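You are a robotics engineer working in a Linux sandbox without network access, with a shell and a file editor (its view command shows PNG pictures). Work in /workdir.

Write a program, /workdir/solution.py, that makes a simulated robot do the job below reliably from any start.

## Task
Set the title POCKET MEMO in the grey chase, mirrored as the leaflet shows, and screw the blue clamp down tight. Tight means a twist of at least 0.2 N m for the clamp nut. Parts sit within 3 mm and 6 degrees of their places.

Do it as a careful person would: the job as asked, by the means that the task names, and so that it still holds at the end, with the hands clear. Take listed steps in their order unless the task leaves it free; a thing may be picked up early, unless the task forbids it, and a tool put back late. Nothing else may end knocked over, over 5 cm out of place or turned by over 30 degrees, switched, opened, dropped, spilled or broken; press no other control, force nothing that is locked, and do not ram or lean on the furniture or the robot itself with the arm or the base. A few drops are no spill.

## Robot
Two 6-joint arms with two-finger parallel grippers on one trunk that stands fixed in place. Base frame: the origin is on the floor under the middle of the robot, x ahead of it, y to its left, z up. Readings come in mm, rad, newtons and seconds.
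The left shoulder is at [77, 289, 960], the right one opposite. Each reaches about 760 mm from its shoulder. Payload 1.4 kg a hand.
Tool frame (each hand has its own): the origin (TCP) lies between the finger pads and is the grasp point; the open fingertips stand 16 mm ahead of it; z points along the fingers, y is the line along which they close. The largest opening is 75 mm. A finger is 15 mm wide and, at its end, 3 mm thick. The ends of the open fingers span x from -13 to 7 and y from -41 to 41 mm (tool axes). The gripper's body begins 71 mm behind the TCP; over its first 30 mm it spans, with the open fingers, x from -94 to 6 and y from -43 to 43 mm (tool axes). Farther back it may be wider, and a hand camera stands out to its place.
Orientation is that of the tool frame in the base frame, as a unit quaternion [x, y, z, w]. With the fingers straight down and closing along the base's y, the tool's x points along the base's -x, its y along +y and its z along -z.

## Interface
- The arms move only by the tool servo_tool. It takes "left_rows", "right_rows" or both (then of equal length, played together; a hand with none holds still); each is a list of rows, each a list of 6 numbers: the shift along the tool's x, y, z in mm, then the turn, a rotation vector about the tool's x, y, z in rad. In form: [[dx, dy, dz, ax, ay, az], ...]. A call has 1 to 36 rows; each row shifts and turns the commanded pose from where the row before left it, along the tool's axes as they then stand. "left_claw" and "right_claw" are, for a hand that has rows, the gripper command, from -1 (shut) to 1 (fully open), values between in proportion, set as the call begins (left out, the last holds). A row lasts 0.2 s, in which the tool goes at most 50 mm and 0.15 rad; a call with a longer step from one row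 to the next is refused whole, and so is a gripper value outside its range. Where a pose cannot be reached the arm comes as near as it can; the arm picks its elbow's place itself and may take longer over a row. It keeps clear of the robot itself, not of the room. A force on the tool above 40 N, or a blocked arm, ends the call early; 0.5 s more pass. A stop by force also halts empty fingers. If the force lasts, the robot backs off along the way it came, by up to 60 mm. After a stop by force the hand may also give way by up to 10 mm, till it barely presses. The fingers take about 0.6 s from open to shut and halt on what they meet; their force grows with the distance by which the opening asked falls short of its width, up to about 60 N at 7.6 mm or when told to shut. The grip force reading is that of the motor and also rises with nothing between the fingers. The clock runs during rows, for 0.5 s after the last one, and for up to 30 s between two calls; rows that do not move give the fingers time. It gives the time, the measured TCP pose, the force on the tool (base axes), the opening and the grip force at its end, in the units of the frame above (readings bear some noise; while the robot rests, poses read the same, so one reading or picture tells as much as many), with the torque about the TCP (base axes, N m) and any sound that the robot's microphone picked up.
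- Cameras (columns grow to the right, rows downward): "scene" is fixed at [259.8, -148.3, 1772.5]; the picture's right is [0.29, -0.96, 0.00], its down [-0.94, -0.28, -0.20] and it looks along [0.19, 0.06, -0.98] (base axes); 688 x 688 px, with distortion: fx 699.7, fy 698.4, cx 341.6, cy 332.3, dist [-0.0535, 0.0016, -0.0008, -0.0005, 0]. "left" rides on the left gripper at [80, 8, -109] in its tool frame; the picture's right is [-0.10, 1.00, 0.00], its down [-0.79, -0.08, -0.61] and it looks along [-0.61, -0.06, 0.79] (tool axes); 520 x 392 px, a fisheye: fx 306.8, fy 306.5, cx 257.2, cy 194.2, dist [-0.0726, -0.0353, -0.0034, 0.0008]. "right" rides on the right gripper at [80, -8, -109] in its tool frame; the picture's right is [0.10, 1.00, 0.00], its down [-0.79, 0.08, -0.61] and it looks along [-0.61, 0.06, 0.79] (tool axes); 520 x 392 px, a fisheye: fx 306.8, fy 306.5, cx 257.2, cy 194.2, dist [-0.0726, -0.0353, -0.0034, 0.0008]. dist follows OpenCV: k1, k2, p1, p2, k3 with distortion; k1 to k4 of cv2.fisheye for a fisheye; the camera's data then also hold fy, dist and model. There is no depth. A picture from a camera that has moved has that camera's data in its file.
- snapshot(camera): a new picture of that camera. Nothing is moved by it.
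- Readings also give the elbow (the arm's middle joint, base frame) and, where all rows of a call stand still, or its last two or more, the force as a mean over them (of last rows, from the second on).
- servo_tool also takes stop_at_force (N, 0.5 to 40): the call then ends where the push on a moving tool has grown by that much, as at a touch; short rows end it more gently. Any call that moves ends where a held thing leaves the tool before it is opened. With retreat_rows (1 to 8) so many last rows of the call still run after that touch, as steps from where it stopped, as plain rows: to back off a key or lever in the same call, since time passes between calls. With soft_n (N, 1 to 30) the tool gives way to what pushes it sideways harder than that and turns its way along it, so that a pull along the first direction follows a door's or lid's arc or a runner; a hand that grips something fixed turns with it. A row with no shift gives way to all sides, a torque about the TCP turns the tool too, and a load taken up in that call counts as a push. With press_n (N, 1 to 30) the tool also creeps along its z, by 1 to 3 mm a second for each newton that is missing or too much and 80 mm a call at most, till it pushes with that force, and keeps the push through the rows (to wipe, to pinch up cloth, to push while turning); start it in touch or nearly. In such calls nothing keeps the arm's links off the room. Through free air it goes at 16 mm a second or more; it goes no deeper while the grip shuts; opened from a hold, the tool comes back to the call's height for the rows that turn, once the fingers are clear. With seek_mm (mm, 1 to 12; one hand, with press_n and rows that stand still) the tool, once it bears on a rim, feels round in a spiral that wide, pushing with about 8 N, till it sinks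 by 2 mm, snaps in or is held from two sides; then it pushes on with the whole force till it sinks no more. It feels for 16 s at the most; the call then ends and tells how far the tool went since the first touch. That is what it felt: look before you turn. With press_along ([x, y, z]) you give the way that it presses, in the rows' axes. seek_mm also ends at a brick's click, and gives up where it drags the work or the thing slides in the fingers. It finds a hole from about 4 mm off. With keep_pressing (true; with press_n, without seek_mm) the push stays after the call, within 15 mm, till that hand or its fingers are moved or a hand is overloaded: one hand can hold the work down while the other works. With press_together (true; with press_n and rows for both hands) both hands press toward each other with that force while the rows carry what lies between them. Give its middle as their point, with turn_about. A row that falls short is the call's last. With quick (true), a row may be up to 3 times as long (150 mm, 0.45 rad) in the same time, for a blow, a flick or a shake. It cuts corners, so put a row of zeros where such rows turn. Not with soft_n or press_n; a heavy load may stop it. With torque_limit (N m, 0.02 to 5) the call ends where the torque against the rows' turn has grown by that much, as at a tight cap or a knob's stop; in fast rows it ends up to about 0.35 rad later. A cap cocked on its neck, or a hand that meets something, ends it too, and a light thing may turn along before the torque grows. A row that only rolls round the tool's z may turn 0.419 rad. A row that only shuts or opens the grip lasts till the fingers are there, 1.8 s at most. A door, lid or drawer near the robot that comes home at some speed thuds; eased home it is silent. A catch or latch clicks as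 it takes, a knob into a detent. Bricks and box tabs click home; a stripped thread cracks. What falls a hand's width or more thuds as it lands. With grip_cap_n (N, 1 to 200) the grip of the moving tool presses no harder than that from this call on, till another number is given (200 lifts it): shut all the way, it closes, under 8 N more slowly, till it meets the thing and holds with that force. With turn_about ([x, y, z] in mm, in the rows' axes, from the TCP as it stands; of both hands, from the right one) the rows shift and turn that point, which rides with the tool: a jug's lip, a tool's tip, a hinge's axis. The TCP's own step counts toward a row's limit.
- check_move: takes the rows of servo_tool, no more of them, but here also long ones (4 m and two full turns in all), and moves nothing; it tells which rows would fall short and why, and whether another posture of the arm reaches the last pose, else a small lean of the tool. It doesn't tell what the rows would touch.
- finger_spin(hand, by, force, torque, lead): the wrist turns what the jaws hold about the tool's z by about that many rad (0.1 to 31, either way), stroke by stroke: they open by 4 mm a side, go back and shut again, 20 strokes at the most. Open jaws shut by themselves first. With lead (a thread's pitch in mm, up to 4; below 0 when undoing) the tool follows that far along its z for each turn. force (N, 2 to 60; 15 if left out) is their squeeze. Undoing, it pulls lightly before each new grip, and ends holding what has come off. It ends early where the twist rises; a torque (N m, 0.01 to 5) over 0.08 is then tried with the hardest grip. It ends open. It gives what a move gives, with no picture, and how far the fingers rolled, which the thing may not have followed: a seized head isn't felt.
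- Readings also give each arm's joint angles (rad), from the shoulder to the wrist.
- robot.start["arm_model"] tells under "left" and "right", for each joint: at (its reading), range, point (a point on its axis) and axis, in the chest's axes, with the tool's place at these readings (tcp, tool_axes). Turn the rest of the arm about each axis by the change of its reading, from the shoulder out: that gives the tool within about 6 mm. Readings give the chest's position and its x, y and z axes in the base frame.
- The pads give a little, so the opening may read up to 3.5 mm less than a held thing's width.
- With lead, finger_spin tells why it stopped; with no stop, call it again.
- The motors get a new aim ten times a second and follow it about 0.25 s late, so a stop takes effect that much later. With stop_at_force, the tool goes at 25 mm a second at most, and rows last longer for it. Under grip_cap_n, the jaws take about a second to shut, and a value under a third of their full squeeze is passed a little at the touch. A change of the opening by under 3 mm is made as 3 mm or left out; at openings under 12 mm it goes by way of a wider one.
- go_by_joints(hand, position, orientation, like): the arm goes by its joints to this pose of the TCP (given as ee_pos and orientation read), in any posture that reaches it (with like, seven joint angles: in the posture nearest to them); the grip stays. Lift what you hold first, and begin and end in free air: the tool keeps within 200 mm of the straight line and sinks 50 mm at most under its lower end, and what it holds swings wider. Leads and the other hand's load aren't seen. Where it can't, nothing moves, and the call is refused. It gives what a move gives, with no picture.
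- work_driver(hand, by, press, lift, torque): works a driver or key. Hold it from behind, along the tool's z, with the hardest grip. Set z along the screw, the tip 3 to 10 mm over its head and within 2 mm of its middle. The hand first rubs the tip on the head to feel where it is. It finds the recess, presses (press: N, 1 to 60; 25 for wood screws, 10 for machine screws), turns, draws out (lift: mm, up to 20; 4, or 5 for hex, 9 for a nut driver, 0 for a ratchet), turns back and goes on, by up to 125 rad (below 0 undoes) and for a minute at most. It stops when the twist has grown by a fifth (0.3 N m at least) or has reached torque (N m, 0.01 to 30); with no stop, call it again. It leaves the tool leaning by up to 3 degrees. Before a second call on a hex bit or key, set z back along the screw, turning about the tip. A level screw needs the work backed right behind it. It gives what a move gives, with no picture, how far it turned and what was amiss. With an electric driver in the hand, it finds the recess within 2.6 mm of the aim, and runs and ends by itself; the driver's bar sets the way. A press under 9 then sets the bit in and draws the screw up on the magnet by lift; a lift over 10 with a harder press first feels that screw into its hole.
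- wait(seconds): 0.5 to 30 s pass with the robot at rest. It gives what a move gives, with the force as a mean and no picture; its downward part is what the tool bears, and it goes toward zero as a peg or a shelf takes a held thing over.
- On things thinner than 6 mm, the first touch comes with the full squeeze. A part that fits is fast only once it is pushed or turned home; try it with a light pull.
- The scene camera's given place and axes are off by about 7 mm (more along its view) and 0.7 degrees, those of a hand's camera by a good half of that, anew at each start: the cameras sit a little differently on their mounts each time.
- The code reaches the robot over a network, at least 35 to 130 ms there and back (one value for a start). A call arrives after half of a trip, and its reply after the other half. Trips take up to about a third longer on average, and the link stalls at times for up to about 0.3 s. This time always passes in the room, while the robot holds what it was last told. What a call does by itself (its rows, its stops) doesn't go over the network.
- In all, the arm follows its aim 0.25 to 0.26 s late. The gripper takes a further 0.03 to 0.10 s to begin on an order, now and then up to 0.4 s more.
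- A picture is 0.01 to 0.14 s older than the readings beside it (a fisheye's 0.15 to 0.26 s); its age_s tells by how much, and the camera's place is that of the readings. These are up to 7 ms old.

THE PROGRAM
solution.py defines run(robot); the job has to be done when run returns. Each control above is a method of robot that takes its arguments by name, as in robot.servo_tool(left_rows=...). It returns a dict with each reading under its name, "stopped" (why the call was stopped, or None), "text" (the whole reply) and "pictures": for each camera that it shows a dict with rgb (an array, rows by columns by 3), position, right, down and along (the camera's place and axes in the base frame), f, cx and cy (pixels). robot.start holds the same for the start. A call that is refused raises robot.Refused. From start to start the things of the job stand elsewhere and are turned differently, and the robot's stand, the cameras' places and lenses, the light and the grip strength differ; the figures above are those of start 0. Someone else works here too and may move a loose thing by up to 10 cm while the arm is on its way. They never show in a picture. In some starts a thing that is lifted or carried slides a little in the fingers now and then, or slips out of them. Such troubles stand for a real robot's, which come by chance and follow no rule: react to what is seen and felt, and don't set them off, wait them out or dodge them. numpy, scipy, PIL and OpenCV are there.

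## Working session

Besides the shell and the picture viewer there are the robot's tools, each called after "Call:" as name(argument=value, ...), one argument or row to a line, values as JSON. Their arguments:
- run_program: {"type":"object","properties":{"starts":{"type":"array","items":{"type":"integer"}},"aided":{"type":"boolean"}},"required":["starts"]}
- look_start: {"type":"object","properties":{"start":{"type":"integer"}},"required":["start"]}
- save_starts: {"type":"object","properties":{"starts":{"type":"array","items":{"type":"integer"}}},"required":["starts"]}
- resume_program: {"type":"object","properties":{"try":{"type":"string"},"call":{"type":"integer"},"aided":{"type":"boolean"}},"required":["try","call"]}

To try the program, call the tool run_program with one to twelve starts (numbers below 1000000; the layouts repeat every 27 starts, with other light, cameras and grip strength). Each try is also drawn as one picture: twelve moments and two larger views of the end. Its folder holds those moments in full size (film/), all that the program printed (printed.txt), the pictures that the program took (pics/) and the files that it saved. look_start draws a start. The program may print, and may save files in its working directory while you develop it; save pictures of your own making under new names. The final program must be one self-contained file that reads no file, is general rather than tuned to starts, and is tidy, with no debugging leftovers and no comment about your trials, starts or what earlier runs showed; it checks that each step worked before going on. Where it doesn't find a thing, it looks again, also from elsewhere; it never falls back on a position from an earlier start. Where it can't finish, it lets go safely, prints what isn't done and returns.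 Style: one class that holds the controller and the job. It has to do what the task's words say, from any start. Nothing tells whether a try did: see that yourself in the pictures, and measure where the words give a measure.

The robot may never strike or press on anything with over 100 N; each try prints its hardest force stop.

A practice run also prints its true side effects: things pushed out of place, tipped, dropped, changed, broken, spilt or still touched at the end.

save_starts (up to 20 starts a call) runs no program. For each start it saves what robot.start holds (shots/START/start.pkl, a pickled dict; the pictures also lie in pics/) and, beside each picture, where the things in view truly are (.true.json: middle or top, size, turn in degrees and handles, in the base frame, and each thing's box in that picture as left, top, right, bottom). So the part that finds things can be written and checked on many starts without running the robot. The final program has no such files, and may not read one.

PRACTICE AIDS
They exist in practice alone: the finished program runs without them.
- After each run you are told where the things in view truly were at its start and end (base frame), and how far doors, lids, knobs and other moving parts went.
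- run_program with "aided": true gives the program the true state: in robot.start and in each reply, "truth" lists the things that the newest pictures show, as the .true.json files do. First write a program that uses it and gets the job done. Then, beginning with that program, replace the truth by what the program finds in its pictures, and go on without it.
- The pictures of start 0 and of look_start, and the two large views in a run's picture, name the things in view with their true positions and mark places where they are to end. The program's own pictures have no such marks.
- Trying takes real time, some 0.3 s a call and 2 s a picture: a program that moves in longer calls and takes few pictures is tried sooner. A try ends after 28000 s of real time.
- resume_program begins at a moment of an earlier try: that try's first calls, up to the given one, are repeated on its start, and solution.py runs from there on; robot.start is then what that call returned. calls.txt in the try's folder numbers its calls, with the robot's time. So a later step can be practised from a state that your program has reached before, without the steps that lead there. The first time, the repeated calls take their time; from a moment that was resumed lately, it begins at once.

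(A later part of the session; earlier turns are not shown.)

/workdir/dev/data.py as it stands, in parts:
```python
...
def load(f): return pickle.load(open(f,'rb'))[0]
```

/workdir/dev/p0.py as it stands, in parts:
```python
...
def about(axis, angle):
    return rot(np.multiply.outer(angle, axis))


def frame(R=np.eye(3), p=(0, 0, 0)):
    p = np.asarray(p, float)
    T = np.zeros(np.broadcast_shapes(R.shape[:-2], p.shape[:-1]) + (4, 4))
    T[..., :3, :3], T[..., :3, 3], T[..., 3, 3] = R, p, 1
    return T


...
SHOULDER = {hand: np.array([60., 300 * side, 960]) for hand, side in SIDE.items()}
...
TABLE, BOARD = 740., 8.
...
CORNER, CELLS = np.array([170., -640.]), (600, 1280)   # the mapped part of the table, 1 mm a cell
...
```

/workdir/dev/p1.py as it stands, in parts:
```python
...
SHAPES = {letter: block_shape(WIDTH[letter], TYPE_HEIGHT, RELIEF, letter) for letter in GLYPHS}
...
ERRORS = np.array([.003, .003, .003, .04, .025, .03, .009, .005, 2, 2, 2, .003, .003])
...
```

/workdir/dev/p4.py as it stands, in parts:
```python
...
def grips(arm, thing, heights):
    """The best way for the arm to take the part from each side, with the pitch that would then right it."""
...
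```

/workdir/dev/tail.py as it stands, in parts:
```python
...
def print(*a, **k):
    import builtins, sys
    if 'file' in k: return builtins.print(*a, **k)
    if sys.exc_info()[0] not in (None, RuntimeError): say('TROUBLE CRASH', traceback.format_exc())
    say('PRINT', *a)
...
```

```bash
cd /workdir/dev; grep find_all ../runs/032*_start9/dev.txt | cut -c1-700; cat tplan.py; cat rv.py | head -80; python3 - <<'E'
import pickle
L=pickle.load(open('layouts.pkl','rb'))
print(type(L), len(L))
k=9
for t in L[k]: print(t)
E
```

```text
   56 p024 find_all chase(435.8 -65.3 753.0 y-1.0) clamp(594.2 -28.4 749.5 y118.5) E(422.5 -176.9 751.6 y110.1) M(369.6 -186.0 751.4 y-4.3) E(606.8 165.1 759.6 y-101.8) O(560.3 51.5 759.6 y-37.3) M(614.1 -100.5 751.6 y-152.2) nut(545.9 -290.4 754.0 y-0.0) F(504.3 -304.9 759.5 y-90.7) R(556.6 111.8 759.7 y-86.0) K(330.6 83.7 751.5 y-54.4) spacer(665.4 -170.1 749.6 y9.4) O(401.3 39.0 751.5 y-17.4) T(515.8 -131.8 751.7 y-131.6) C(499.2 -382.3 751.1 y131.2) P(686.6 53.2 751.5 y122.2) call 60
  216 p055 find_all chase(309.3 -4.9 752.9 y129.3) clamp(593.7 -28.4 749.5 y118.4) M(613.4 -100.6 751.5 y-152.2) E(606.2 164.9 759.7 y-101.5) E(421.7 -177.1 751.4 y110.5) T(515.0 -131.9 751.5 y-132.0) R(556.3 111.9 759.3 y-86.4) M(368.8 -186.2 751.4 y-4.2) O(560.0 51.5 759.2 y-36.5) nut(545.4 -290.5 754.0 y-0.0) O(400.7 39.1 751.5 y-17.0) spacer(665.0 -170.2 749.4 y9.7) F(504.0 -304.9 759.4 y-89.7) K(329.9 83.6 751.8 y-54.2) C(498.9 -382.2 751.1 y131.2) spacer(591.5 -226.7 757.3 y25.0) P(686.3 53.0 750.7 y121.7) call 156
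  323 p082 find_all chase(309.4 -4.8 752.8 y129.4) clamp(593.7 -28.1 749.7 y118.5) E(422.0 -177.0 751.4 y110.6) E(606.4 165.2 759.6 y-101.9) M(613.8 -100.3 751.4 y-152.3) O(559.8 51.6 759.5 y-36.9) M(369.1 -186.1 751.3 y-4.5) T(515.4 -131.7 751.4 y-131.8) F(504.5 -305.0 759.6 y-89.9) K(329.9 83.8 751.6 y-54.7) R(556.2 111.8 759.5 y-85.6) O(400.8 39.2 751.6 y-17.7) nut(546.0 -290.4 754.1 y0.0) spacer(665.1 -169.9 749.6 y9.6) C(499.6 -382.4 751.1 y132.8) spacer(591.6 -226.5 757.8 y26.7) block(686.9 54.4 748.4 y-52.9L) call 227
  439 p110 find_all chase(309.4 -5.0 752.9 y129.4) clamp(593.8 -28.3 749.9 y118.5) T(515.3 -131.9 751.5 y-131.8) M(368.9 -186.4 751.3 y-4.3) M(613.7 -100.5 751.6 y-152.2) R(556.9 112.1 759.2 y-86.7) E(421.7 -177.3 751.6 y111.1) F(504.1 -305.0 759.3 y-89.9) O(560.1 51.7 759.7 y-37.3) nut(545.5 -290.5 754.1 y0.0) O(400.8 39.1 751.6 y-17.2) C(499.0 -382.2 751.1 y131.8) E(606.8 165.0 759.4 y-99.9) K(330.1 83.5 751.8 y-54.3) spacer(665.0 -170.4 749.7 y8.9) spacer(591.9 -226.6 757.2 y26.6) P(686.5 53.6 751.1 y122.3) call 303
  545 p137 find_all chase(309.9 -4.8 752.7 y129.4) clamp(594.3 -28.5 749.6 y118.4) E(607.2 165.1 759.6 y-101.8) E(422.5 -177.0 751.5 y110.6) M(614.3 -100.6 751.5 y-152.3) O(560.5 51.5 759.7 y142.5) M(369.5 -186.1 751.3 y-4.2) K(330.6 83.8 751.5 y-54.7) F(504.4 -305.1 759.5 y-90.1) R(556.8 111.7 759.7 y-86.2) T(515.9 -132.0 751.7 y-131.9) O(401.4 39.3 751.3 y-17.1) nut(546.0 -290.6 754.0 y-0.0) spacer(665.5 -170.2 749.7 y9.0) C(499.4 -382.6 751.1 y131.9) spacer(179.2 -333.1 748.4 y29.9L) P(687.0 53.2 751.5 y122.2) call 373
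"""plans the whole job on surveyed layouts, with perfect execution"""
from rv import *
import time
class Dry(Typesetter):
    def __init__(s,things,ground,arms):
        s.things,s.ground,s.arms,s.chase,s.surveys,s.todo,s.out=things,ground,arms,things[0],1,list(seats()),[]
        ground.chase=s.chase;s.vain_grips=[];s.phantoms=[]
        for a in arms: a.held=None
    def pick(s,g,t): a=g.arm;a.held,a.carried,a.grip,a.width=t,g.carried,g,g.width;s.out.append('%s%s%s'%(t.kind[:2],g.arm.hand[0],'%.0f'%g.cost if hasattr(g,'cost') else '!'))
    def put(s,a,tool): a.held.pose=rested(a.held.kind,levelled(tool@a.carried),[TABLE]);a.held=None
    def move_chase(s,w):
        g=w.grip;s.chase.pose=w.end;s.out.append('CHASE%s(soft %.1f lift %d)'%(g.arm.hand[0],softness(g.arm,solve(g.arm,w.tools[0])),w.lift))
    def find_nick(s,t): t.nick=1;return True
    def identify(s,t): t.kind=next(k for k in 'POCKETM' if sum(x.kind==k for x in s.things)<STOCK[k]);s.out.append('id')
    def go(s):
        s.site_chase()
        for kind,seat in s.todo:
            t=s.fetch(kind);t.seat=seat;t.pose=s.chase.pose@seat;s.setter.held=None
def layouts():
    out={}
    for f in sorted(glob.glob('/workdir/runs/0*/log.pkl')):
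        n=int(f.split('start')[1].split('/')[0])%27
        if int(f[14:17])>=16:
            L=pickle.load(open(f,'rb'));S=[l for l in L if l[0]=='survey']
            if S: out[n]=S[0][3],Record(**{k:np.float32(x) if getattr(x,'dtype',0)==np.float16 else x for k,x in vars(S[0][4]).items()}),S[0][5]
    for f in sorted(glob.glob('/workdir/runs/0*/ov.pkl')):
        n=int(f.split('start')[1].split('/')[0])%27
        if n not in out:
            V,T,tr,_=pickle.load(open(f,'rb'));s=Dry.__new__(Dry);s.things,s.chase,s.phantoms=[],None,[];[setattr(v,'ground',None) for v in V];s.find_all(V,[])
            out[n]=s.things,s.ground,[Record(hand=a.hand,errors=a.errors) for a in {v.arm.hand:v.arm for v in V}.values()]
    pickle.dump(out,open('plans.pkl','wb'))
if __name__=='__main__':
    if 'new' in sys.argv: layouts()
    for n,l in sorted(pickle.load(open('plans.pkl','rb')).items()):
        if any(a.isdigit() for a in sys.argv) and str(n) not in sys.argv: continue
        d=Dry(*l);t=time.time()
        try: d.go()
        except RuntimeError as e: d.out.append('FAIL '+str(e))
        print(n,len(d.things),'%.0fs'%(time.time()-t),' '.join(d.out),flush=True)
"""offline access to a dev run: R=Run('011_start108'); R.view(n) ; python rv.py run n n n [-z zoom] [-f]"""
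import sys,glob,pickle,os,re
for _p in ('p0','p1','p2','p3','p4','p5'):
    exec(compile(open(f'/workdir/dev/{_p}.py').read(),_p,'exec'))
from vis import big,dots
model_chase([])
np.set_printoptions(precision=2,suppress=True,linewidth=200)
class Run:
    def __init__(s,name):
        s.dir=glob.glob('/workdir/runs/'+name+'*')[-1] if not name.startswith('/') else name
        s.log=pickle.load(open(s.dir+'/log.pkl','rb'))
        s.files=sorted([f for f in glob.glob(s.dir+'/pics/*.png') if not os.path.basename(f).startswith('000_')],key=lambda f:int(os.path.basename(f).split('_')[0]))
        s.views={l[1]:l for l in s.log if l[0]=='view'}
        s.fits={}
        for l in s.log:
            if l[0]=='fit': s.fits.setdefault(l[1],[]).append(l[2])
        s.surveys=[l for l in s.log if l[0]=='survey']
    def dress(s,v,n):
        v.rgb=np.ascontiguousarray(cv2.imread(s.files[n-1])[:,:,::-1]);v.tone=toned(v.rgb);v.field=None;v.n=n;v.ground=None
        v.free=np.ones(v.rgb.shape[:2],np.float32);v.tool=v.pose@inv(v.arm.mount);v.free=free_pixels(v,v.tool,v.arm.opening,3);return v
    def view(s,n):
        v=s.dress(Record(**vars(s.views[n][2])),n);v.things=s.views[n][3];v.truth=s.views[n][4]
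        S=[l for l in s.surveys if l[1]<n]
        if S: v.ground=Record(**{k:np.float32(x) if getattr(x,'dtype',0)==np.float16 else x for k,x in vars(S[-1][4]).items()})
        return v
    def survey(s,i=0):
        l=s.surveys[i];n=len(l[2]);V=[s.dress(v,l[1]-n+1+k) for k,v in enumerate(l[2])]
        for v in V:
            v.arm=[a for a in l[5] if a.hand==v.arm.hand][0];v.truth=s.views[v.n][4]
        return V,l[3],Record(**{k:np.float32(x) if getattr(x,'dtype',0)==np.float16 else x for k,x in vars(l[4]).items()}),l[5]
def crop(v,fits,k=3,size=130,centre=None,show=True,label=''):
    im=big(v.rgb,k)
    for f,col in zip(fits,[(0,0,255),(0,255,0),(255,0,0),(255,255,0)]*4):
        if show: dots(im,edges_in_view(v,f.kind,f.pose)[1],k,col)
    if size:
        c=project(v,(fits[0].pose[:3,3] if centre is None else centre)[None])[0] if fits or centre is not None else np.array([260,170])
        x,y=np.clip(c-size/2,0,(520-size,392-size)).astype(int)*k
        im=im[y:y+size*k,x:x+size*k].copy()
    cv2.putText(im,label,(3,14),0,.5,(255,255,255),1,cv2.LINE_AA);return im
def sheet(ims,cols,name):
    ims=ims+[0*ims[0]]*(-len(ims)%cols)
    cv2.imwrite('/workdir/v/'+name+'.png',np.vstack([np.hstack(ims[i:i+cols]) for i in range(0,len(ims),cols)]))
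if __name__=='__main__':
    import argparse
    a=argparse.ArgumentParser();a.add_argument('run');a.add_argument('n',nargs='+',type=int);a.add_argument('-k',type=int,default=3);a.add_argument('-s',type=int,default=110);a.add_argument('-c',type=int,default=4);a.add_argument('-p',action='store_true');a=a.parse_args()
    R=Run(a.run);ims=[]
    for n in a.n:
        v=R.view(n);F=sorted(R.fits.get(n,[]),key=lambda f:f.kind=='chase');ims.append(crop(v,F,a.k,a.s,show=not a.p,label='%d %s'%(n,' '.join('%s %.2f'%(f.kind,f.score) for f in F))))
    sheet(ims,min(a.c,len(ims)),'r')
<class 'dict'> 27
{'name': 'type chase', 'centre': [435.0, -62.0, 755.0], 'size': [166.0, 72.0, 30.0], 'yaw': -1.0, 'tilt': 0, 'foot_top_z': [740.0, 770.0], 'box': [266, 407, 435, 469]}
{'name': 'letter p block', 'centre': [685.0, 56.0, 752.0], 'size': [12.0, 17.0, 23.0], 'yaw': 121.0, 'tilt': 0, 'foot_top_z': [740.0, 763.0], 'box': [487, 372, 501, 393]}
{'name': 'letter o block', 'centre': [560.0, 55.0, 760.0], 'size': [14.0, 17.0, 23.0], 'yaw': 143.0, 'tilt': 0, 'foot_top_z': [748.0, 771.0], 'box': [401, 377, 415, 399]}
{'name': 'letter c block', 'centre': [499.0, -378.0, 752.0], 'size': [13.0, 17.0, 23.0], 'yaw': 131.0, 'tilt': 0, 'foot_top_z': [740.0, 763.0], 'box': [572, 547, 597, 588]}
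{'name': 'letter k block', 'centre': [331.0, 86.0, 752.0], 'size': [13.0, 17.0, 23.0], 'yaw': -55.0, 'tilt': 0, 'foot_top_z': [740.0, 763.0], 'box': [215, 398, 233, 421]}
{'name': 'letter e block', 'centre': [606.0, 168.0, 760.0], 'size': [12.0, 17.0, 23.0], 'yaw': -102.0, 'tilt': 0, 'foot_top_z': [748.0, 771.0], 'box': [397, 354, 411, 372]}
{'name': 'letter t block', 'centre': [516.0, -128.0, 752.0], 'size': [12.0, 17.0, 23.0], 'yaw': -132.0, 'tilt': 0, 'foot_top_z': [740.0, 763.0], 'box': [435, 436, 455, 462]}
{'name': 'type spacer', 'centre': [665.0, -166.0, 750.0], 'size': [9.0, 17.0, 20.0], 'yaw': -172.0, 'tilt': 0, 'foot_top_z': [740.0, 760.0], 'box': [578, 429, 598, 453]}
{'name': 'letter m block', 'centre': [370.0, -183.0, 752.0], 'size': [16.0, 17.0, 23.0], 'yaw': -4.0, 'tilt': 0, 'foot_top_z': [740.0, 763.0], 'box': [318, 475, 340, 508]}
{'name': 'letter e block', 'centre': [422.0, -174.0, 752.0], 'size': [12.0, 17.0, 23.0], 'yaw': 112.0, 'tilt': 0, 'foot_top_z': [740.0, 763.0], 'box': [368, 463, 389, 494]}
{'name': 'letter m block', 'centre': [614.0, -97.0, 752.0], 'size': [16.0, 17.0, 23.0], 'yaw': -152.0, 'tilt': 0, 'foot_top_z': [740.0, 763.0], 'box': [500, 413, 521, 439]}
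{'name': 'letter o block', 'centre': [401.0, 42.0, 752.0], 'size': [14.0, 17.0, 23.0], 'yaw': 163.0, 'tilt': 0, 'foot_top_z': [740.0, 763.0], 'box': [284, 401, 297, 424]}
{'name': 'type spacer', 'centre': [591.0, -223.0, 758.0], 'size': [9.0, 17.0, 20.0], 'yaw': 26.0, 'tilt': 0, 'foot_top_z': [748.0, 768.0], 'box': [552, 450, 573, 477]}
{'name': 'line clamp', 'centre': [593.0, -25.0, 750.0], 'size': [64.0, 48.0, 20.0], 'yaw': 118.0, 'tilt': 0, 'foot_top_z': [740.0, 760.0], 'box': [429, 393, 493, 427]}
{'name': 'clamp nut', 'centre': [545.0, -286.0, 754.0], 'size': [26.0, 26.0, 13.0], 'yaw': 155.0, 'tilt': 0, 'foot_top_z': [748.0, 761.0], 'box': [547, 488, 579, 513]}
{'name': 'eraser', 'centre': [320.0, 483.0, 754.0], 'size': [40.0, 30.0, 28.0], 'yaw': -90.0, 'tilt': 0, 'foot_top_z': [740.0, 768.0], 'box': [157, 328, 179, 350]}
```

```bash
cd /workdir/dev; cat > a.py <<'E'
from rv import *
arm=Record(hand='left',errors=0*ERRORS)
H=np.full(CELLS+(4,),TABLE,np.float32)
for kind in ('P','M','spacer'):
  print(kind)
  for r in range(640,721,10):
    row=[]
    for yaw in range(0,180,10):
        t=Record(kind=kind,nick=0,pose=frame(about(Z,radians(yaw)),(60+r,300,TABLE+SHAPES[kind].high[2])))
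        g=grips(arm,t,H)
        row.append('%4.0f'%min(x.cost for x in g) if g else '   -')
    print(r,''.join(row))
L=pickle.load(open('layouts.pkl','rb'))
far=[]
for n,l in L.items():
    for t in l:
        if any(w in t['name'] for w in ('letter','spacer','clamp','chase')):
            r=min(norm(np.array(t['centre'][:2])-s[:2]) for s in SHOULDER.values())
            far.append((round(r),n,t['name'],t['centre'],t['tilt']))
for f in sorted(far)[::-1][:25]: print(f)
E
python3 a.py; cat p1.py | sed -n 1,120p
```

```text
P
640    2   2   2   3   4   4   3   2   2   2   2   2   3   4   4   3   2   2
650    2   3   3   4   4   4   4   3   3   2   3   3   4   4   4   4   3   3
660    3   3   4   4   7   7   4   4   3   3   3   4   4   7   7   4   4   3
670    4   4   5   7   9   9   7   5   4   4   4   5   7   9   9   7   5   4
680    -   -   -   -   -   -   -   -   -   -   -   -   -   -   -   -   -   -
690    -   -   -   -   -   -   -   -   -   -   -   -   -   -   -   -   -   -
700    -   -   -   -   -   -   -   -   -   -   -   -   -   -   -   -   -   -
710    -   -   -   -   -   -   -   -   -   -   -   -   -   -   -   -   -   -
720    -   -   -   -   -   -   -   -   -   -   -   -   -   -   -   -   -   -
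M
640    2   2   2   3   4   4   3   2   2   2   2   2   3   4   4   3   2   2
650    2   3   3   4   4   4   4   3   3   2   3   3   4   4   4   4   3   3
660    3   3   4   4   7   7   4   4   3   3   3   4   4   7   7   4   4   3
670    4   4   5   7   9   9   7   5   4   4   4   5   7   9   9   7   5   4
680    -   -   -   -   -   -   -   -   -   -   -   -   -   -   -   -   -   -
690    -   -   -   -   -   -   -   -   -   -   -   -   -   -   -   -   -   -
700    -   -   -   -   -   -   -   -   -   -   -   -   -   -   -   -   -   -
710    -   -   -   -   -   -   -   -   -   -   -   -   -   -   -   -   -   -
720    -   -   -   -   -   -   -   -   -   -   -   -   -   -   -   -   -   -
spacer
640    2   2   2   3   4   4   3   2   2   2   2   2   3   4   4   3   2   2
650    2   3   3   4   4   4   4   3   3   2   3   3   4   4   4   4   3   3
660    3   3   4   4   7   7   4   4   3   3   3   4   4   7   7   4   4   3
670    4   4   5   7   9   9   7   5   4   4   4   5   7   9   9   7   5   4
680    -   -   -   -   -   -   -   -   -   -   -   -   -   -   -   -   -   -
690    -   -   -   -   -   -   -   -   -   -   -   -   -   -   -   -   -   -
700    -   -   -   -   -   -   -   -   -   -   -   -   -   -   -   -   -   -
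710    -   -   -   -   -   -   -   -   -   -   -   -   -   -   -   -   -   -
720    -   -   -   -   -   -   -   -   -   -   -   -   -   -   -   -   -   -
(671, 9, 'letter p block', [685.0, 56.0, 752.0], 0)
(661, 6, 'letter m block', [660.0, 22.0, 752.0], 0)
(658, 16, 'letter o block', [646.0, -1.0, 752.0], 0)
(657, 0, 'type spacer', [654.0, -19.0, 750.0], 0)
(655, 13, 'letter o block', [663.0, -43.0, 752.0], 0)
(651, 2, 'letter e block', [662.0, 51.0, 752.0], 0)
(646, 21, 'letter o block', [654.0, 46.0, 752.0], 0)
(645, 19, 'letter t block', [642.0, -22.0, 752.0], 0)
(644, 6, 'letter t block', [660.0, 66.0, 752.0], 0)
(643, 5, 'letter m block', [635.0, -13.0, 752.0], 0)
(642, 6, 'letter k block', [702.0, 299.0, 752.0], 0)
(638, 13, 'type spacer', [698.0, 275.0, 750.0], 0)
(637, 13, 'line clamp', [638.0, 32.0, 750.0], 0)
(637, 3, 'letter e block', [642.0, -42.0, 752.0], 0)
(636, 24, 'letter t block', [684.0, 178.0, 752.0], 0)
(631, 15, 'type spacer', [642.0, -56.0, 750.0], 0)
(630, 4, 'clamp nut', [640.0, 55.0, 746.0], 0)
(630, 2, 'type spacer', [663.0, -118.0, 750.0], 0)
(629, 1, 'clamp nut', [638.0, -53.0, 746.0], 0)
(628, 18, 'letter p block', [637.0, 51.0, 752.0], 0)
(627, 21, 'letter o block', [652.0, -93.0, 752.0], 0)
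(627, 8, 'letter m block', [628.0, -34.0, 752.0], 0)
(627, 5, 'letter p block', [646.0, 78.0, 752.0], 0)
(627, 2, 'letter e block', [619.0, 16.0, 752.0], 0)
(625, 20, 'clamp nut', [619.0, -20.0, 746.0], 0)


# ---------------------------------------------------------------- edge models

def inside(boxes, points):
    return ((points[:, None] > boxes[:, 0]) & (points[:, None] < boxes[:, 1])).all(2).any(1)


def creases(boxes, step):
    """Rows of point, direction, two face normals and bright side, along the edges of joined boxes."""
    rows = []
    for low, high in boxes:
        for axis in range(3):
            along, u, v = np.roll(np.eye(3), -axis, 0)
            count = max(2, round((high - low) @ along / step))
            shares = grid((np.arange(count) + .5) / count, [0, 1], [0, 1]).reshape(-1, 3) @ [along, u, v]
            points = low + shares * (high - low)
            filled = sum(inside(boxes, points + .05 * (i * u + j * v)) for i in (-1, 1) for j in (-1, 1))
            rows += [np.r_[point, along, np.zeros(9)] for point in points[filled % 2 == 1]]
    return rows


def circle(centre, radius, step, top, side):
    """The same for a level circle, whose top and side faces look up or down, out or in."""
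    outward = about(Z, np.linspace(0, 2 * pi, round(2 * pi * radius / step), endpoint=False)) @ X
    return [np.r_[centre + radius * out, np.cross(Z, out), top * Z, side * out if side else top * Z, 0, 0, 0]
            for out in outward]


def outline(letter, height):
    """The same for a glyph."""
    image = glyph_image(letter)
    slope = np.stack(np.gradient(cv2.GaussianBlur(image, (0, 0), 4)) + (0 * image,), -1)
    rows = []
    for contour in cv2.findContours(np.uint8(image), cv2.RETR_LIST, cv2.CHAIN_APPROX_NONE)[0]:
        for j, i in contour[::13, 0]:
            inward = slope[i, j] / norm(slope[i, j])
            rows.append(np.r_[i / 10 - 12, j / 10 - 12, height, np.cross(Z, inward), Z, Z, inward])
    return rows


def shape(boxes, rows):
    boxes, rows = np.array(boxes, float), np.array(rows)
    bounds = np.array([boxes[:, 0].min(0), boxes[:, 1].max(0)])
    return Record(boxes=boxes, bounds=bounds, high=bounds[1], rows=rows, points=rows[:, :3],
                  along=rows[:, 3:6], faces=rows[:, 6:12].reshape(-1, 2, 3), bright=rows[:, 12:])


def block_shape(width, height, relief, letter=None):
    half = np.array([width, DEPTH - .2, height]) / 2
    body = np.array([[-half, half - relief * Z]])
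    model = shape(body, creases(body, 2) + (outline(letter, height / 2) if letter else []))
    model.bounds[1] = half
    return model


FLOOR = 14.    # the chase's frame lies on its floor, this high above the table, with x toward the end wall
RAIL, WALL, SLOT, STUD = 12., 71.1, 15.8, np.array([-56.5, 0, 16])
CHASE = np.array([[[-83, -35.9, -12], [82.3, 35.9, 0]], [[WALL, -34.4, 0], [82.3, 34.4, RAIL]],
                  [[-20.5, 25.3, 0], [WALL, 34.4, RAIL]], [[-20.5, -34.4, 0], [WALL, -25.3, RAIL]],
                  [[-3.4, -6.35, 0], [WALL, 6.35, RAIL]]])
CLAMP = np.array([[[20, -24, -10], [32, 24, 10]], [[-32, -13.9, -10], [20, 13.9, -5.3]]])
BOARDS = np.array([[[-77, -75, 0], [77, 75, BOARD]], [[-78, 75, 0], [78, 80, 12]], [[-78, -80, 0], [78, -75, 12]]])
HOLE = np.array([-18., 0, -5.3])
NUT_RADIUS, NUT_HEIGHT = 12.75, 13.


def nut_shape():
    """A knurled disc on a low collar, which stays hidden."""
    halves, top = np.array([[12, 4, 0], [9, 9, 0], [4, 12, 0]]) + Z * NUT_HEIGHT / 2, Z * NUT_HEIGHT / 2
    model = shape(np.stack([3 * Z - halves, halves], 1), circle(top, NUT_RADIUS, 2, 1, 1)
                  + circle(3 * Z - top, NUT_RADIUS, 2, -1, 1) + circle(top, 3.1, 1.5, 1, 0))
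    model.bounds[0] = -model.high
    return model


def fingers_shape():
    """The outline of the open fingers as their camera sees it."""
    lines = (((6.5, 2, 15), (6.5, 7, -13), Y, 14), ((6.5, 7, -13), (6.5, 20.3, -45), Y, 12),
             ((6.5, .2, 16), (-8, .2, 16), -Y, 4), ((-8, .2, 16), (-40, .2, -30), -Y, 14),
             ((6.5, .3, 13.8), (6.5, 1.5, 13.8), Z, 2))
    rows = [np.r_[point + 37.5 * Y, np.subtract(end, start) / norm(np.subtract(end, start)), np.zeros(6), bright]
            * np.tile((1, side, 1), 5) for side in (1, -1) for start, end, bright, count in lines
            for point in np.linspace(start, end, count + 2)[1:-1]]
    return shape([np.zeros((2, 3))], rows)


SHAPES = {letter: block_shape(WIDTH[letter], TYPE_HEIGHT, RELIEF, letter) for letter in GLYPHS}
SHAPES.update(spacer=block_shape(WIDTH['spacer'], 20, 0), block=block_shape(13, TYPE_HEIGHT, RELIEF), nut=nut_shape(),
              empty=shape([*CHASE, [[-78, -31, -FLOOR], [78, 31, -12]]], creases(CHASE, 3)),
              board=shape(BOARDS, creases(BOARDS, 7)), fingers=fingers_shape(),
              clamp=shape(CLAMP, creases(CLAMP, 2.5) + circle(HOLE, 3.3, 1.5, 1, 0)))


def model_chase(seated):
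    """Brings the chase's model up to date with the parts in it, and that of its edges that run across."""
    parts = [(SHAPES['empty'], 0 * Z)] + [(SHAPES[thing.kind], thing.seat[:3, 3]) for thing in seated if thing.kind != 'nut']
    boxes = np.vstack([model.boxes + place for model, place in parts])
    rows = np.vstack([model.rows + np.pad(place, (0, 12)) for model, place in parts])
    SHAPES.update(chase=shape(boxes, rows), ends=shape(boxes, rows[abs(rows[:, 4]) > .7]))


def blocked(boxes, eye, points):
    """Whether the boxes hide the points from the eye."""
    rays = (points - eye)[:, None] + 1e-9
    near, far = (boxes[:, 0] + .2 - eye) / rays, (boxes[:, 1] - .2 - eye) / rays
    enter, leave = np.minimum(near, far).max(2), np.maximum(near, far).min(2)
    return ((enter < leave) & (enter < 1) & (leave > 0)).any(1)


def edges_in_view(view, kind, pose, others=()):
    """Which edge points of a part show, their pixels, the edges' normals there and their bright side."""
    model = SHAPES[kind]
    eye = carry(inv(pose), view.pose[:3, 3])
    rays = eye - model.points
    shown = (model.faces * rays[:, None]).sum(2).max(1) >= .25 * norm(rays, axis=1) * model.bright.any(1) * model.faces.any((1, 2))
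    shown &= ~blocked(model.boxes, eye, model.points) & in_the_open(view, carry(pose, model.points), -1.5)
    for other in others:
        T = inv(other.pose) @ pose
        shown &= ~blocked(SHAPES[other.kind].boxes, carry(T, eye), carry(T, model.points))
```

```bash
cd /workdir/dev; ./d 032 14 | grep "TROUBLE\|SAYS\|====\|find_all" | cut -c1-200 | head -50; grep find_all ../runs/032*_start14/dev.txt | cut -c1-700; ./d 032 14 120 136
```

```text
54 p024 find_all call 57
121 p027 fill P ======== call 76
194 p038 fill O ======== call 127
277 p050 fill C ======== call 184
310 p055 fill K ======== call 209
386 p066 fill E ======== call 263
453 p076 fill T ======== call 309
512 p086 fill spacer ======== call 356
552 p091 fill M ======== call 381
613 p101 fill E ======== call 427
690 p113 fill M ======== call 483
759 p124 fill O ======== call 534
826 p135 fill spacer ======== call 585
826 p135 TROUBLE no hand gets at the spacer lastfit 0.42/105
906 p162 find_all call 657
906 p162 fill spacer ======== call 657
1013 p173 fill clamp ======== call 711
1087 p183 SAYS servo_tool {'press_n': 4, 'seek_mm': 5} the right tool went since the first touch: [3.0, 0.6, 0.0]
1128 p190 SAYS servo_tool {'press_n': 4, 'seek_mm': 5} the right tool went since the first touch: [3.1, 2.3, 0.1]
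1159 p194 SAYS servo_tool {'press_n': 4, 'seek_mm': 5} the right tool went since the first touch: [0.5, 0.7, 0.9]
1169 p196 fill nut ======== call 799
1245 p207 SAYS servo_tool {'press_n': 4, 'seek_mm': 5} the right tool went since the first touch: [3.0, -0.6, -5.2]
1255 p209 screw_down ======== call 853
1536 p222 SAYS servo_tool {'torque_limit': 0.6} stopped in row 23 (right hand): the held thing left the tool; the commanded pose is now the measured one
1572 p223 SAYS servo_tool {'torque_limit': 0.6} stopped in row 22 (right hand): the held thing left the tool; the commanded pose is now the measured one
1608 p224 SAYS servo_tool {'torque_limit': 0.6} stopped in row 20 (right hand): the held thing left the tool; the commanded pose is now the measured one
1646 p225 SAYS servo_tool {'torque_limit': 0.6} stopped in row 20 (right hand): the held thing left the tool; the commanded pose is now the measured one
1684 p226 SAYS servo_tool {'torque_limit': 0.6} stopped in row 22 (right hand): the held thing left the tool; the commanded pose is now the measured one
1720 p227 SAYS servo_tool {'torque_limit': 0.6} stopped in row 18 (right hand): the held thing left the tool; the commanded pose is now the measured one
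1760 p228 SAYS servo_tool {'torque_limit': 0.6} stopped in row 23 (right hand): the held thing left the tool; the commanded pose is now the measured one
1796 p229 SAYS servo_tool {'torque_limit': 0.6} stopped in row 20 (right hand): the held thing left the tool; the commanded pose is now the measured one
1833 p230 SAYS servo_tool {'torque_limit': 0.6} stopped in row 19 (right hand): the held thing left the tool; the commanded pose is now the measured one
1871 p231 SAYS servo_tool {'torque_limit': 0.6} stopped in row 20 (right hand): the held thing left the tool; the commanded pose is now the measured one
1910 p232 SAYS servo_tool {'torque_limit': 0.6} stopped in row 19 (right hand): the held thing left the tool; the commanded pose is now the measured one
   54 p024 find_all chase(460.8 -73.4 752.8 y-105.2) clamp(579.7 -21.6 749.6 y5.7) M(630.8 -199.2 751.4 y87.6) P(379.3 -115.8 751.6 y74.4) M(576.8 -155.4 751.4 y-136.7) O(511.5 88.3 759.4 y73.1) E(287.4 57.9 751.6 y112.5) K(461.3 63.5 751.6 y53.5) O(638.5 -136.7 751.2 y79.8) nut(569.0 -82.4 746.1 y0.0) C(306.2 -150.4 751.4 y-137.4) E(350.7 -193.2 751.5 y22.0) R(574.0 133.0 759.1 y-91.4) F(446.7 -319.6 759.3 y-89.8) spacer(401.8 52.6 749.9 y-23.7) T(408.4 110.1 751.0 y-136.9) spacer(209.1 544.0 748.4 y-50.2L) call 57
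  906 p162 find_all chase(307.5 -31.0 753.5 y-133.1) clamp(579.8 -21.5 748.8 y5.8) R(573.4 133.6 759.7 y-91.1) F(446.6 -319.4 759.4 y-88.6) spacer(618.8 203.5 757.8 y-0.6) nut(569.1 -82.4 745.0 y0.0) call 657
728 p120 track M 0.63/139 (355.5 -196.5 751.6 y143.6 t0.2) T:m [0.5 1.5 0.4] y144 t0
730 p120 glide miss [-0.5 -0.4 -0.2|0.1 0.3 0.3]
731 p121 track M 0.65/138 (356.2 -196.1 751.4 y144.2 t0.2) T:m [-0.2 1.1 0.6] y144 t0
734 p121 glide miss [0.9 0.5 2.6|0.0 -0.2 -0.2] load 0.4
735 p122 check_grip 0.59/93 w16.0 at [ 1. -0.1 17.4] pitch 0.4 T:m [ 0.5 1. -1. ] y144 t0
742 p123 check_grip 0.55/93 w16.0 at [ 1. -0.1 17.3] pitch 0.4 T:m [ 1.4 -0.3 -0.8] y-133 t1
742 p123 track chase 0.49/1004 (307.6 -29.4 753.6 y-133.3 t0.2) T:cha [1.4 0.4 1.4] y-133 t0
742 p123 sight [-15.6 -10.8 46.2|0.5 -0.2 -0.2]
745 p123 glide miss [-2.4 -1.8 -1.3|-0.2 0.3 -0.2] load 0.4
745 p123 steer to [-17. -11.8 15.5] lack [ 3.1 -0.5 -1.3]
748 p123 glide miss [-4.2 0.2 0.2|-0.0 0.2 -0.1] load 0.4
748 p123 steer to [ 1. -19.3 15.5] lack [ 2.8 -3.2 0.1]
750 p123 glide miss [-2.7 -1.9 -0.3|-0.0 0.2 0.0] load 0.4
750 p123 steer to [ 29.1 -15.8 13.5] lack [ 3.3 -0.7 -0.3]
754 p123 glide miss [-0.6 -0.3 -1.4|-0.0 0.2 0.0] load 0.4
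754 p123 steer to [ 27.1 -15.8 11.5] lack [ 0.6 -0.3 -1.4]
758 p123 glide miss [0.0 1.0 2.8|0.2 -0.1 -0.1]
759 p124 track chase 0.46/1112 (307.4 -29.9 754.6 y-133.3 t0.1) T:cha [1.6 0.9 0.4] y-133 t0
759 p124 track M 0.64/130 (278.1 -37.4 766.4 y-132.9 t0.3) T:m [ 0.9 -0.6 -0.4] y-133 t0
759 p124 confirm M OFF [-0.5 -0.4 0.3|0.0 0.0 0.0]
759 p124 fill O ======== call 534
766 p125 track O 0.65/124 (637.6 -137.7 750.8 y79.8 t0.2) T:o [1.4 2.7 1.2] y-101 t0
766 p125 nick side 1 depth 0.655 detail 1.73
766 p125 take O right (637.6 -137.7 750.8 y-100.2 t0.2) tool (629.9 -136.3 764.5 y169.8 t45.0) open 36 cost 2.1 call 539
771 p126 track O 0.60/126 (638.4 -136.6 751.7 y-100.1 t0.1) T:o [0.6 1.6 0.3] y-101 t0
773 p126 glide miss [-0.1 -0.3 0.5|-0.0 0.0 -0.0]
774 p127 track O 0.71/79 (637.6 -136.5 750.0 y-100.5 t0.1) T:o [1.4 1.5 2. ] y-101 t0
777 p127 glide miss [2.2 0.6 2.3|0.2 -0.6 0.0] load 0.4
779 p128 check_grip 0.76/41 w13.0 at [ 6. -0.1 15.3] pitch -48.5 T:o [ 1.7 0.5 -0.7] y-100 t1
779 p128 put (346.5 -192.5 767.1 y148.0 t45.0)
784 p129 check_grip 0.67/41 w13.0 at [ 5.2 0. 16.5] pitch -48.1 T:o [-0.1 1.2 0.9] y-122 t1
786 p129 glide miss [0.3 -0.7 0.5|-0.2 -0.2 -0.1] load 0.4
790 p129 glide miss [-1.3 0.6 -1.1|0.2 -0.1 -0.1]
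791 p130 track O 0.70/126 (353.2 -196.0 751.6 y-122.2 t0.1) T:o [-0.2 2. 0.4] y-122 t0
791 p130 take O right (353.2 -196.0 751.6 y-122.2 t0.0) tool (354.3 -194.3 768.8 y-122.2 t0.0) open 32 cost 0.0 call 560
798 p131 track O 0.71/119 (351.6 -195.1 751.2 y-122.1 t0.0) T:o [1.4 1.1 0.8] y-122 t0
800 p131 glide miss [0.2 -0.2 0.9|0.2 -0.3 -0.1]
801 p132 track O 0.68/115 (352.3 -194.8 751.1 y-122.2 t0.1) T:o [0.7 0.8 0.9] y-122 t0
804 p132 glide miss [-0.4 -0.5 1.1|0.1 -0.2 0.0] load 0.4
805 p133 check_grip 0.56/74 w16.0 at [ 0.8 -0. 16.5] pitch -0.0 T:o [ 1. 0.2 -0. ] y-122 t0
810 p134 check_grip 0.57/74 w16.0 at [ 0.7 -0. 16.7] pitch -0.1 T:o [ 0.4 -0.9 0.4] y-133 t1
810 p134 track chase 0.50/1091 (307.8 -29.6 753.8 y-133.0 t0.1) T:cha [1.2 0.6 1.2] y-133 t0
810 p134 sight [-16.7 -11.9 45.8|0.4 -0.1 -0.0]
812 p134 glide miss [-0.4 -0.7 -2.2|-0.1 0.3 -0.2] load 0.4
812 p134 steer to [-16. -11.8 15.5] lack [ 0.9 0.1 -2.2]
815 p134 glide miss [-3.6 -0.4 -2.1|-0.3 0.6 -0.0] load 0.4
815 p134 steer to [ 2. -19.3 15.5] lack [ 2.9 -2.4 -2.1]
817 p134 glide miss [-2.9 -2.4 -1.3|-0.4 0.7 -0.2] load 0.4
817 p134 steer to [ 14.1 -15.8 13.5] lack [ 4. -0.5 -1.3]
821 p134 glide miss [-0.8 -0.5 -2.3|-0.3 0.5 -0.2] load 0.4
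821 p134 steer to [ 12.1 -15.8 11.5] lack [ 1.1 -0.3 -2.3]
825 p134 glide miss [-0.1 0.1 0.6|0.0 -0.0 -0.1]
826 p135 track chase 0.48/1276 (307.9 -29.8 754.4 y-133.2 t0.2) T:cha [1.1 0.8 0.6] y-133 t0
826 p135 track O 0.42/105 (290.5 -26.9 766.0 y-133.0 t0.5) T:o [-0.5 0.9 0. ] y-134 t0
826 p135 confirm O OFF [-1.3 1.1 0.1|0.0 0.0 0.0]
826 p135 fill spacer ======== call 585
826 p135 TROUBLE no hand gets at the spacer lastfit 0.42/105
826 p135 PRINT Looking again: no hand gets at the spacer
```

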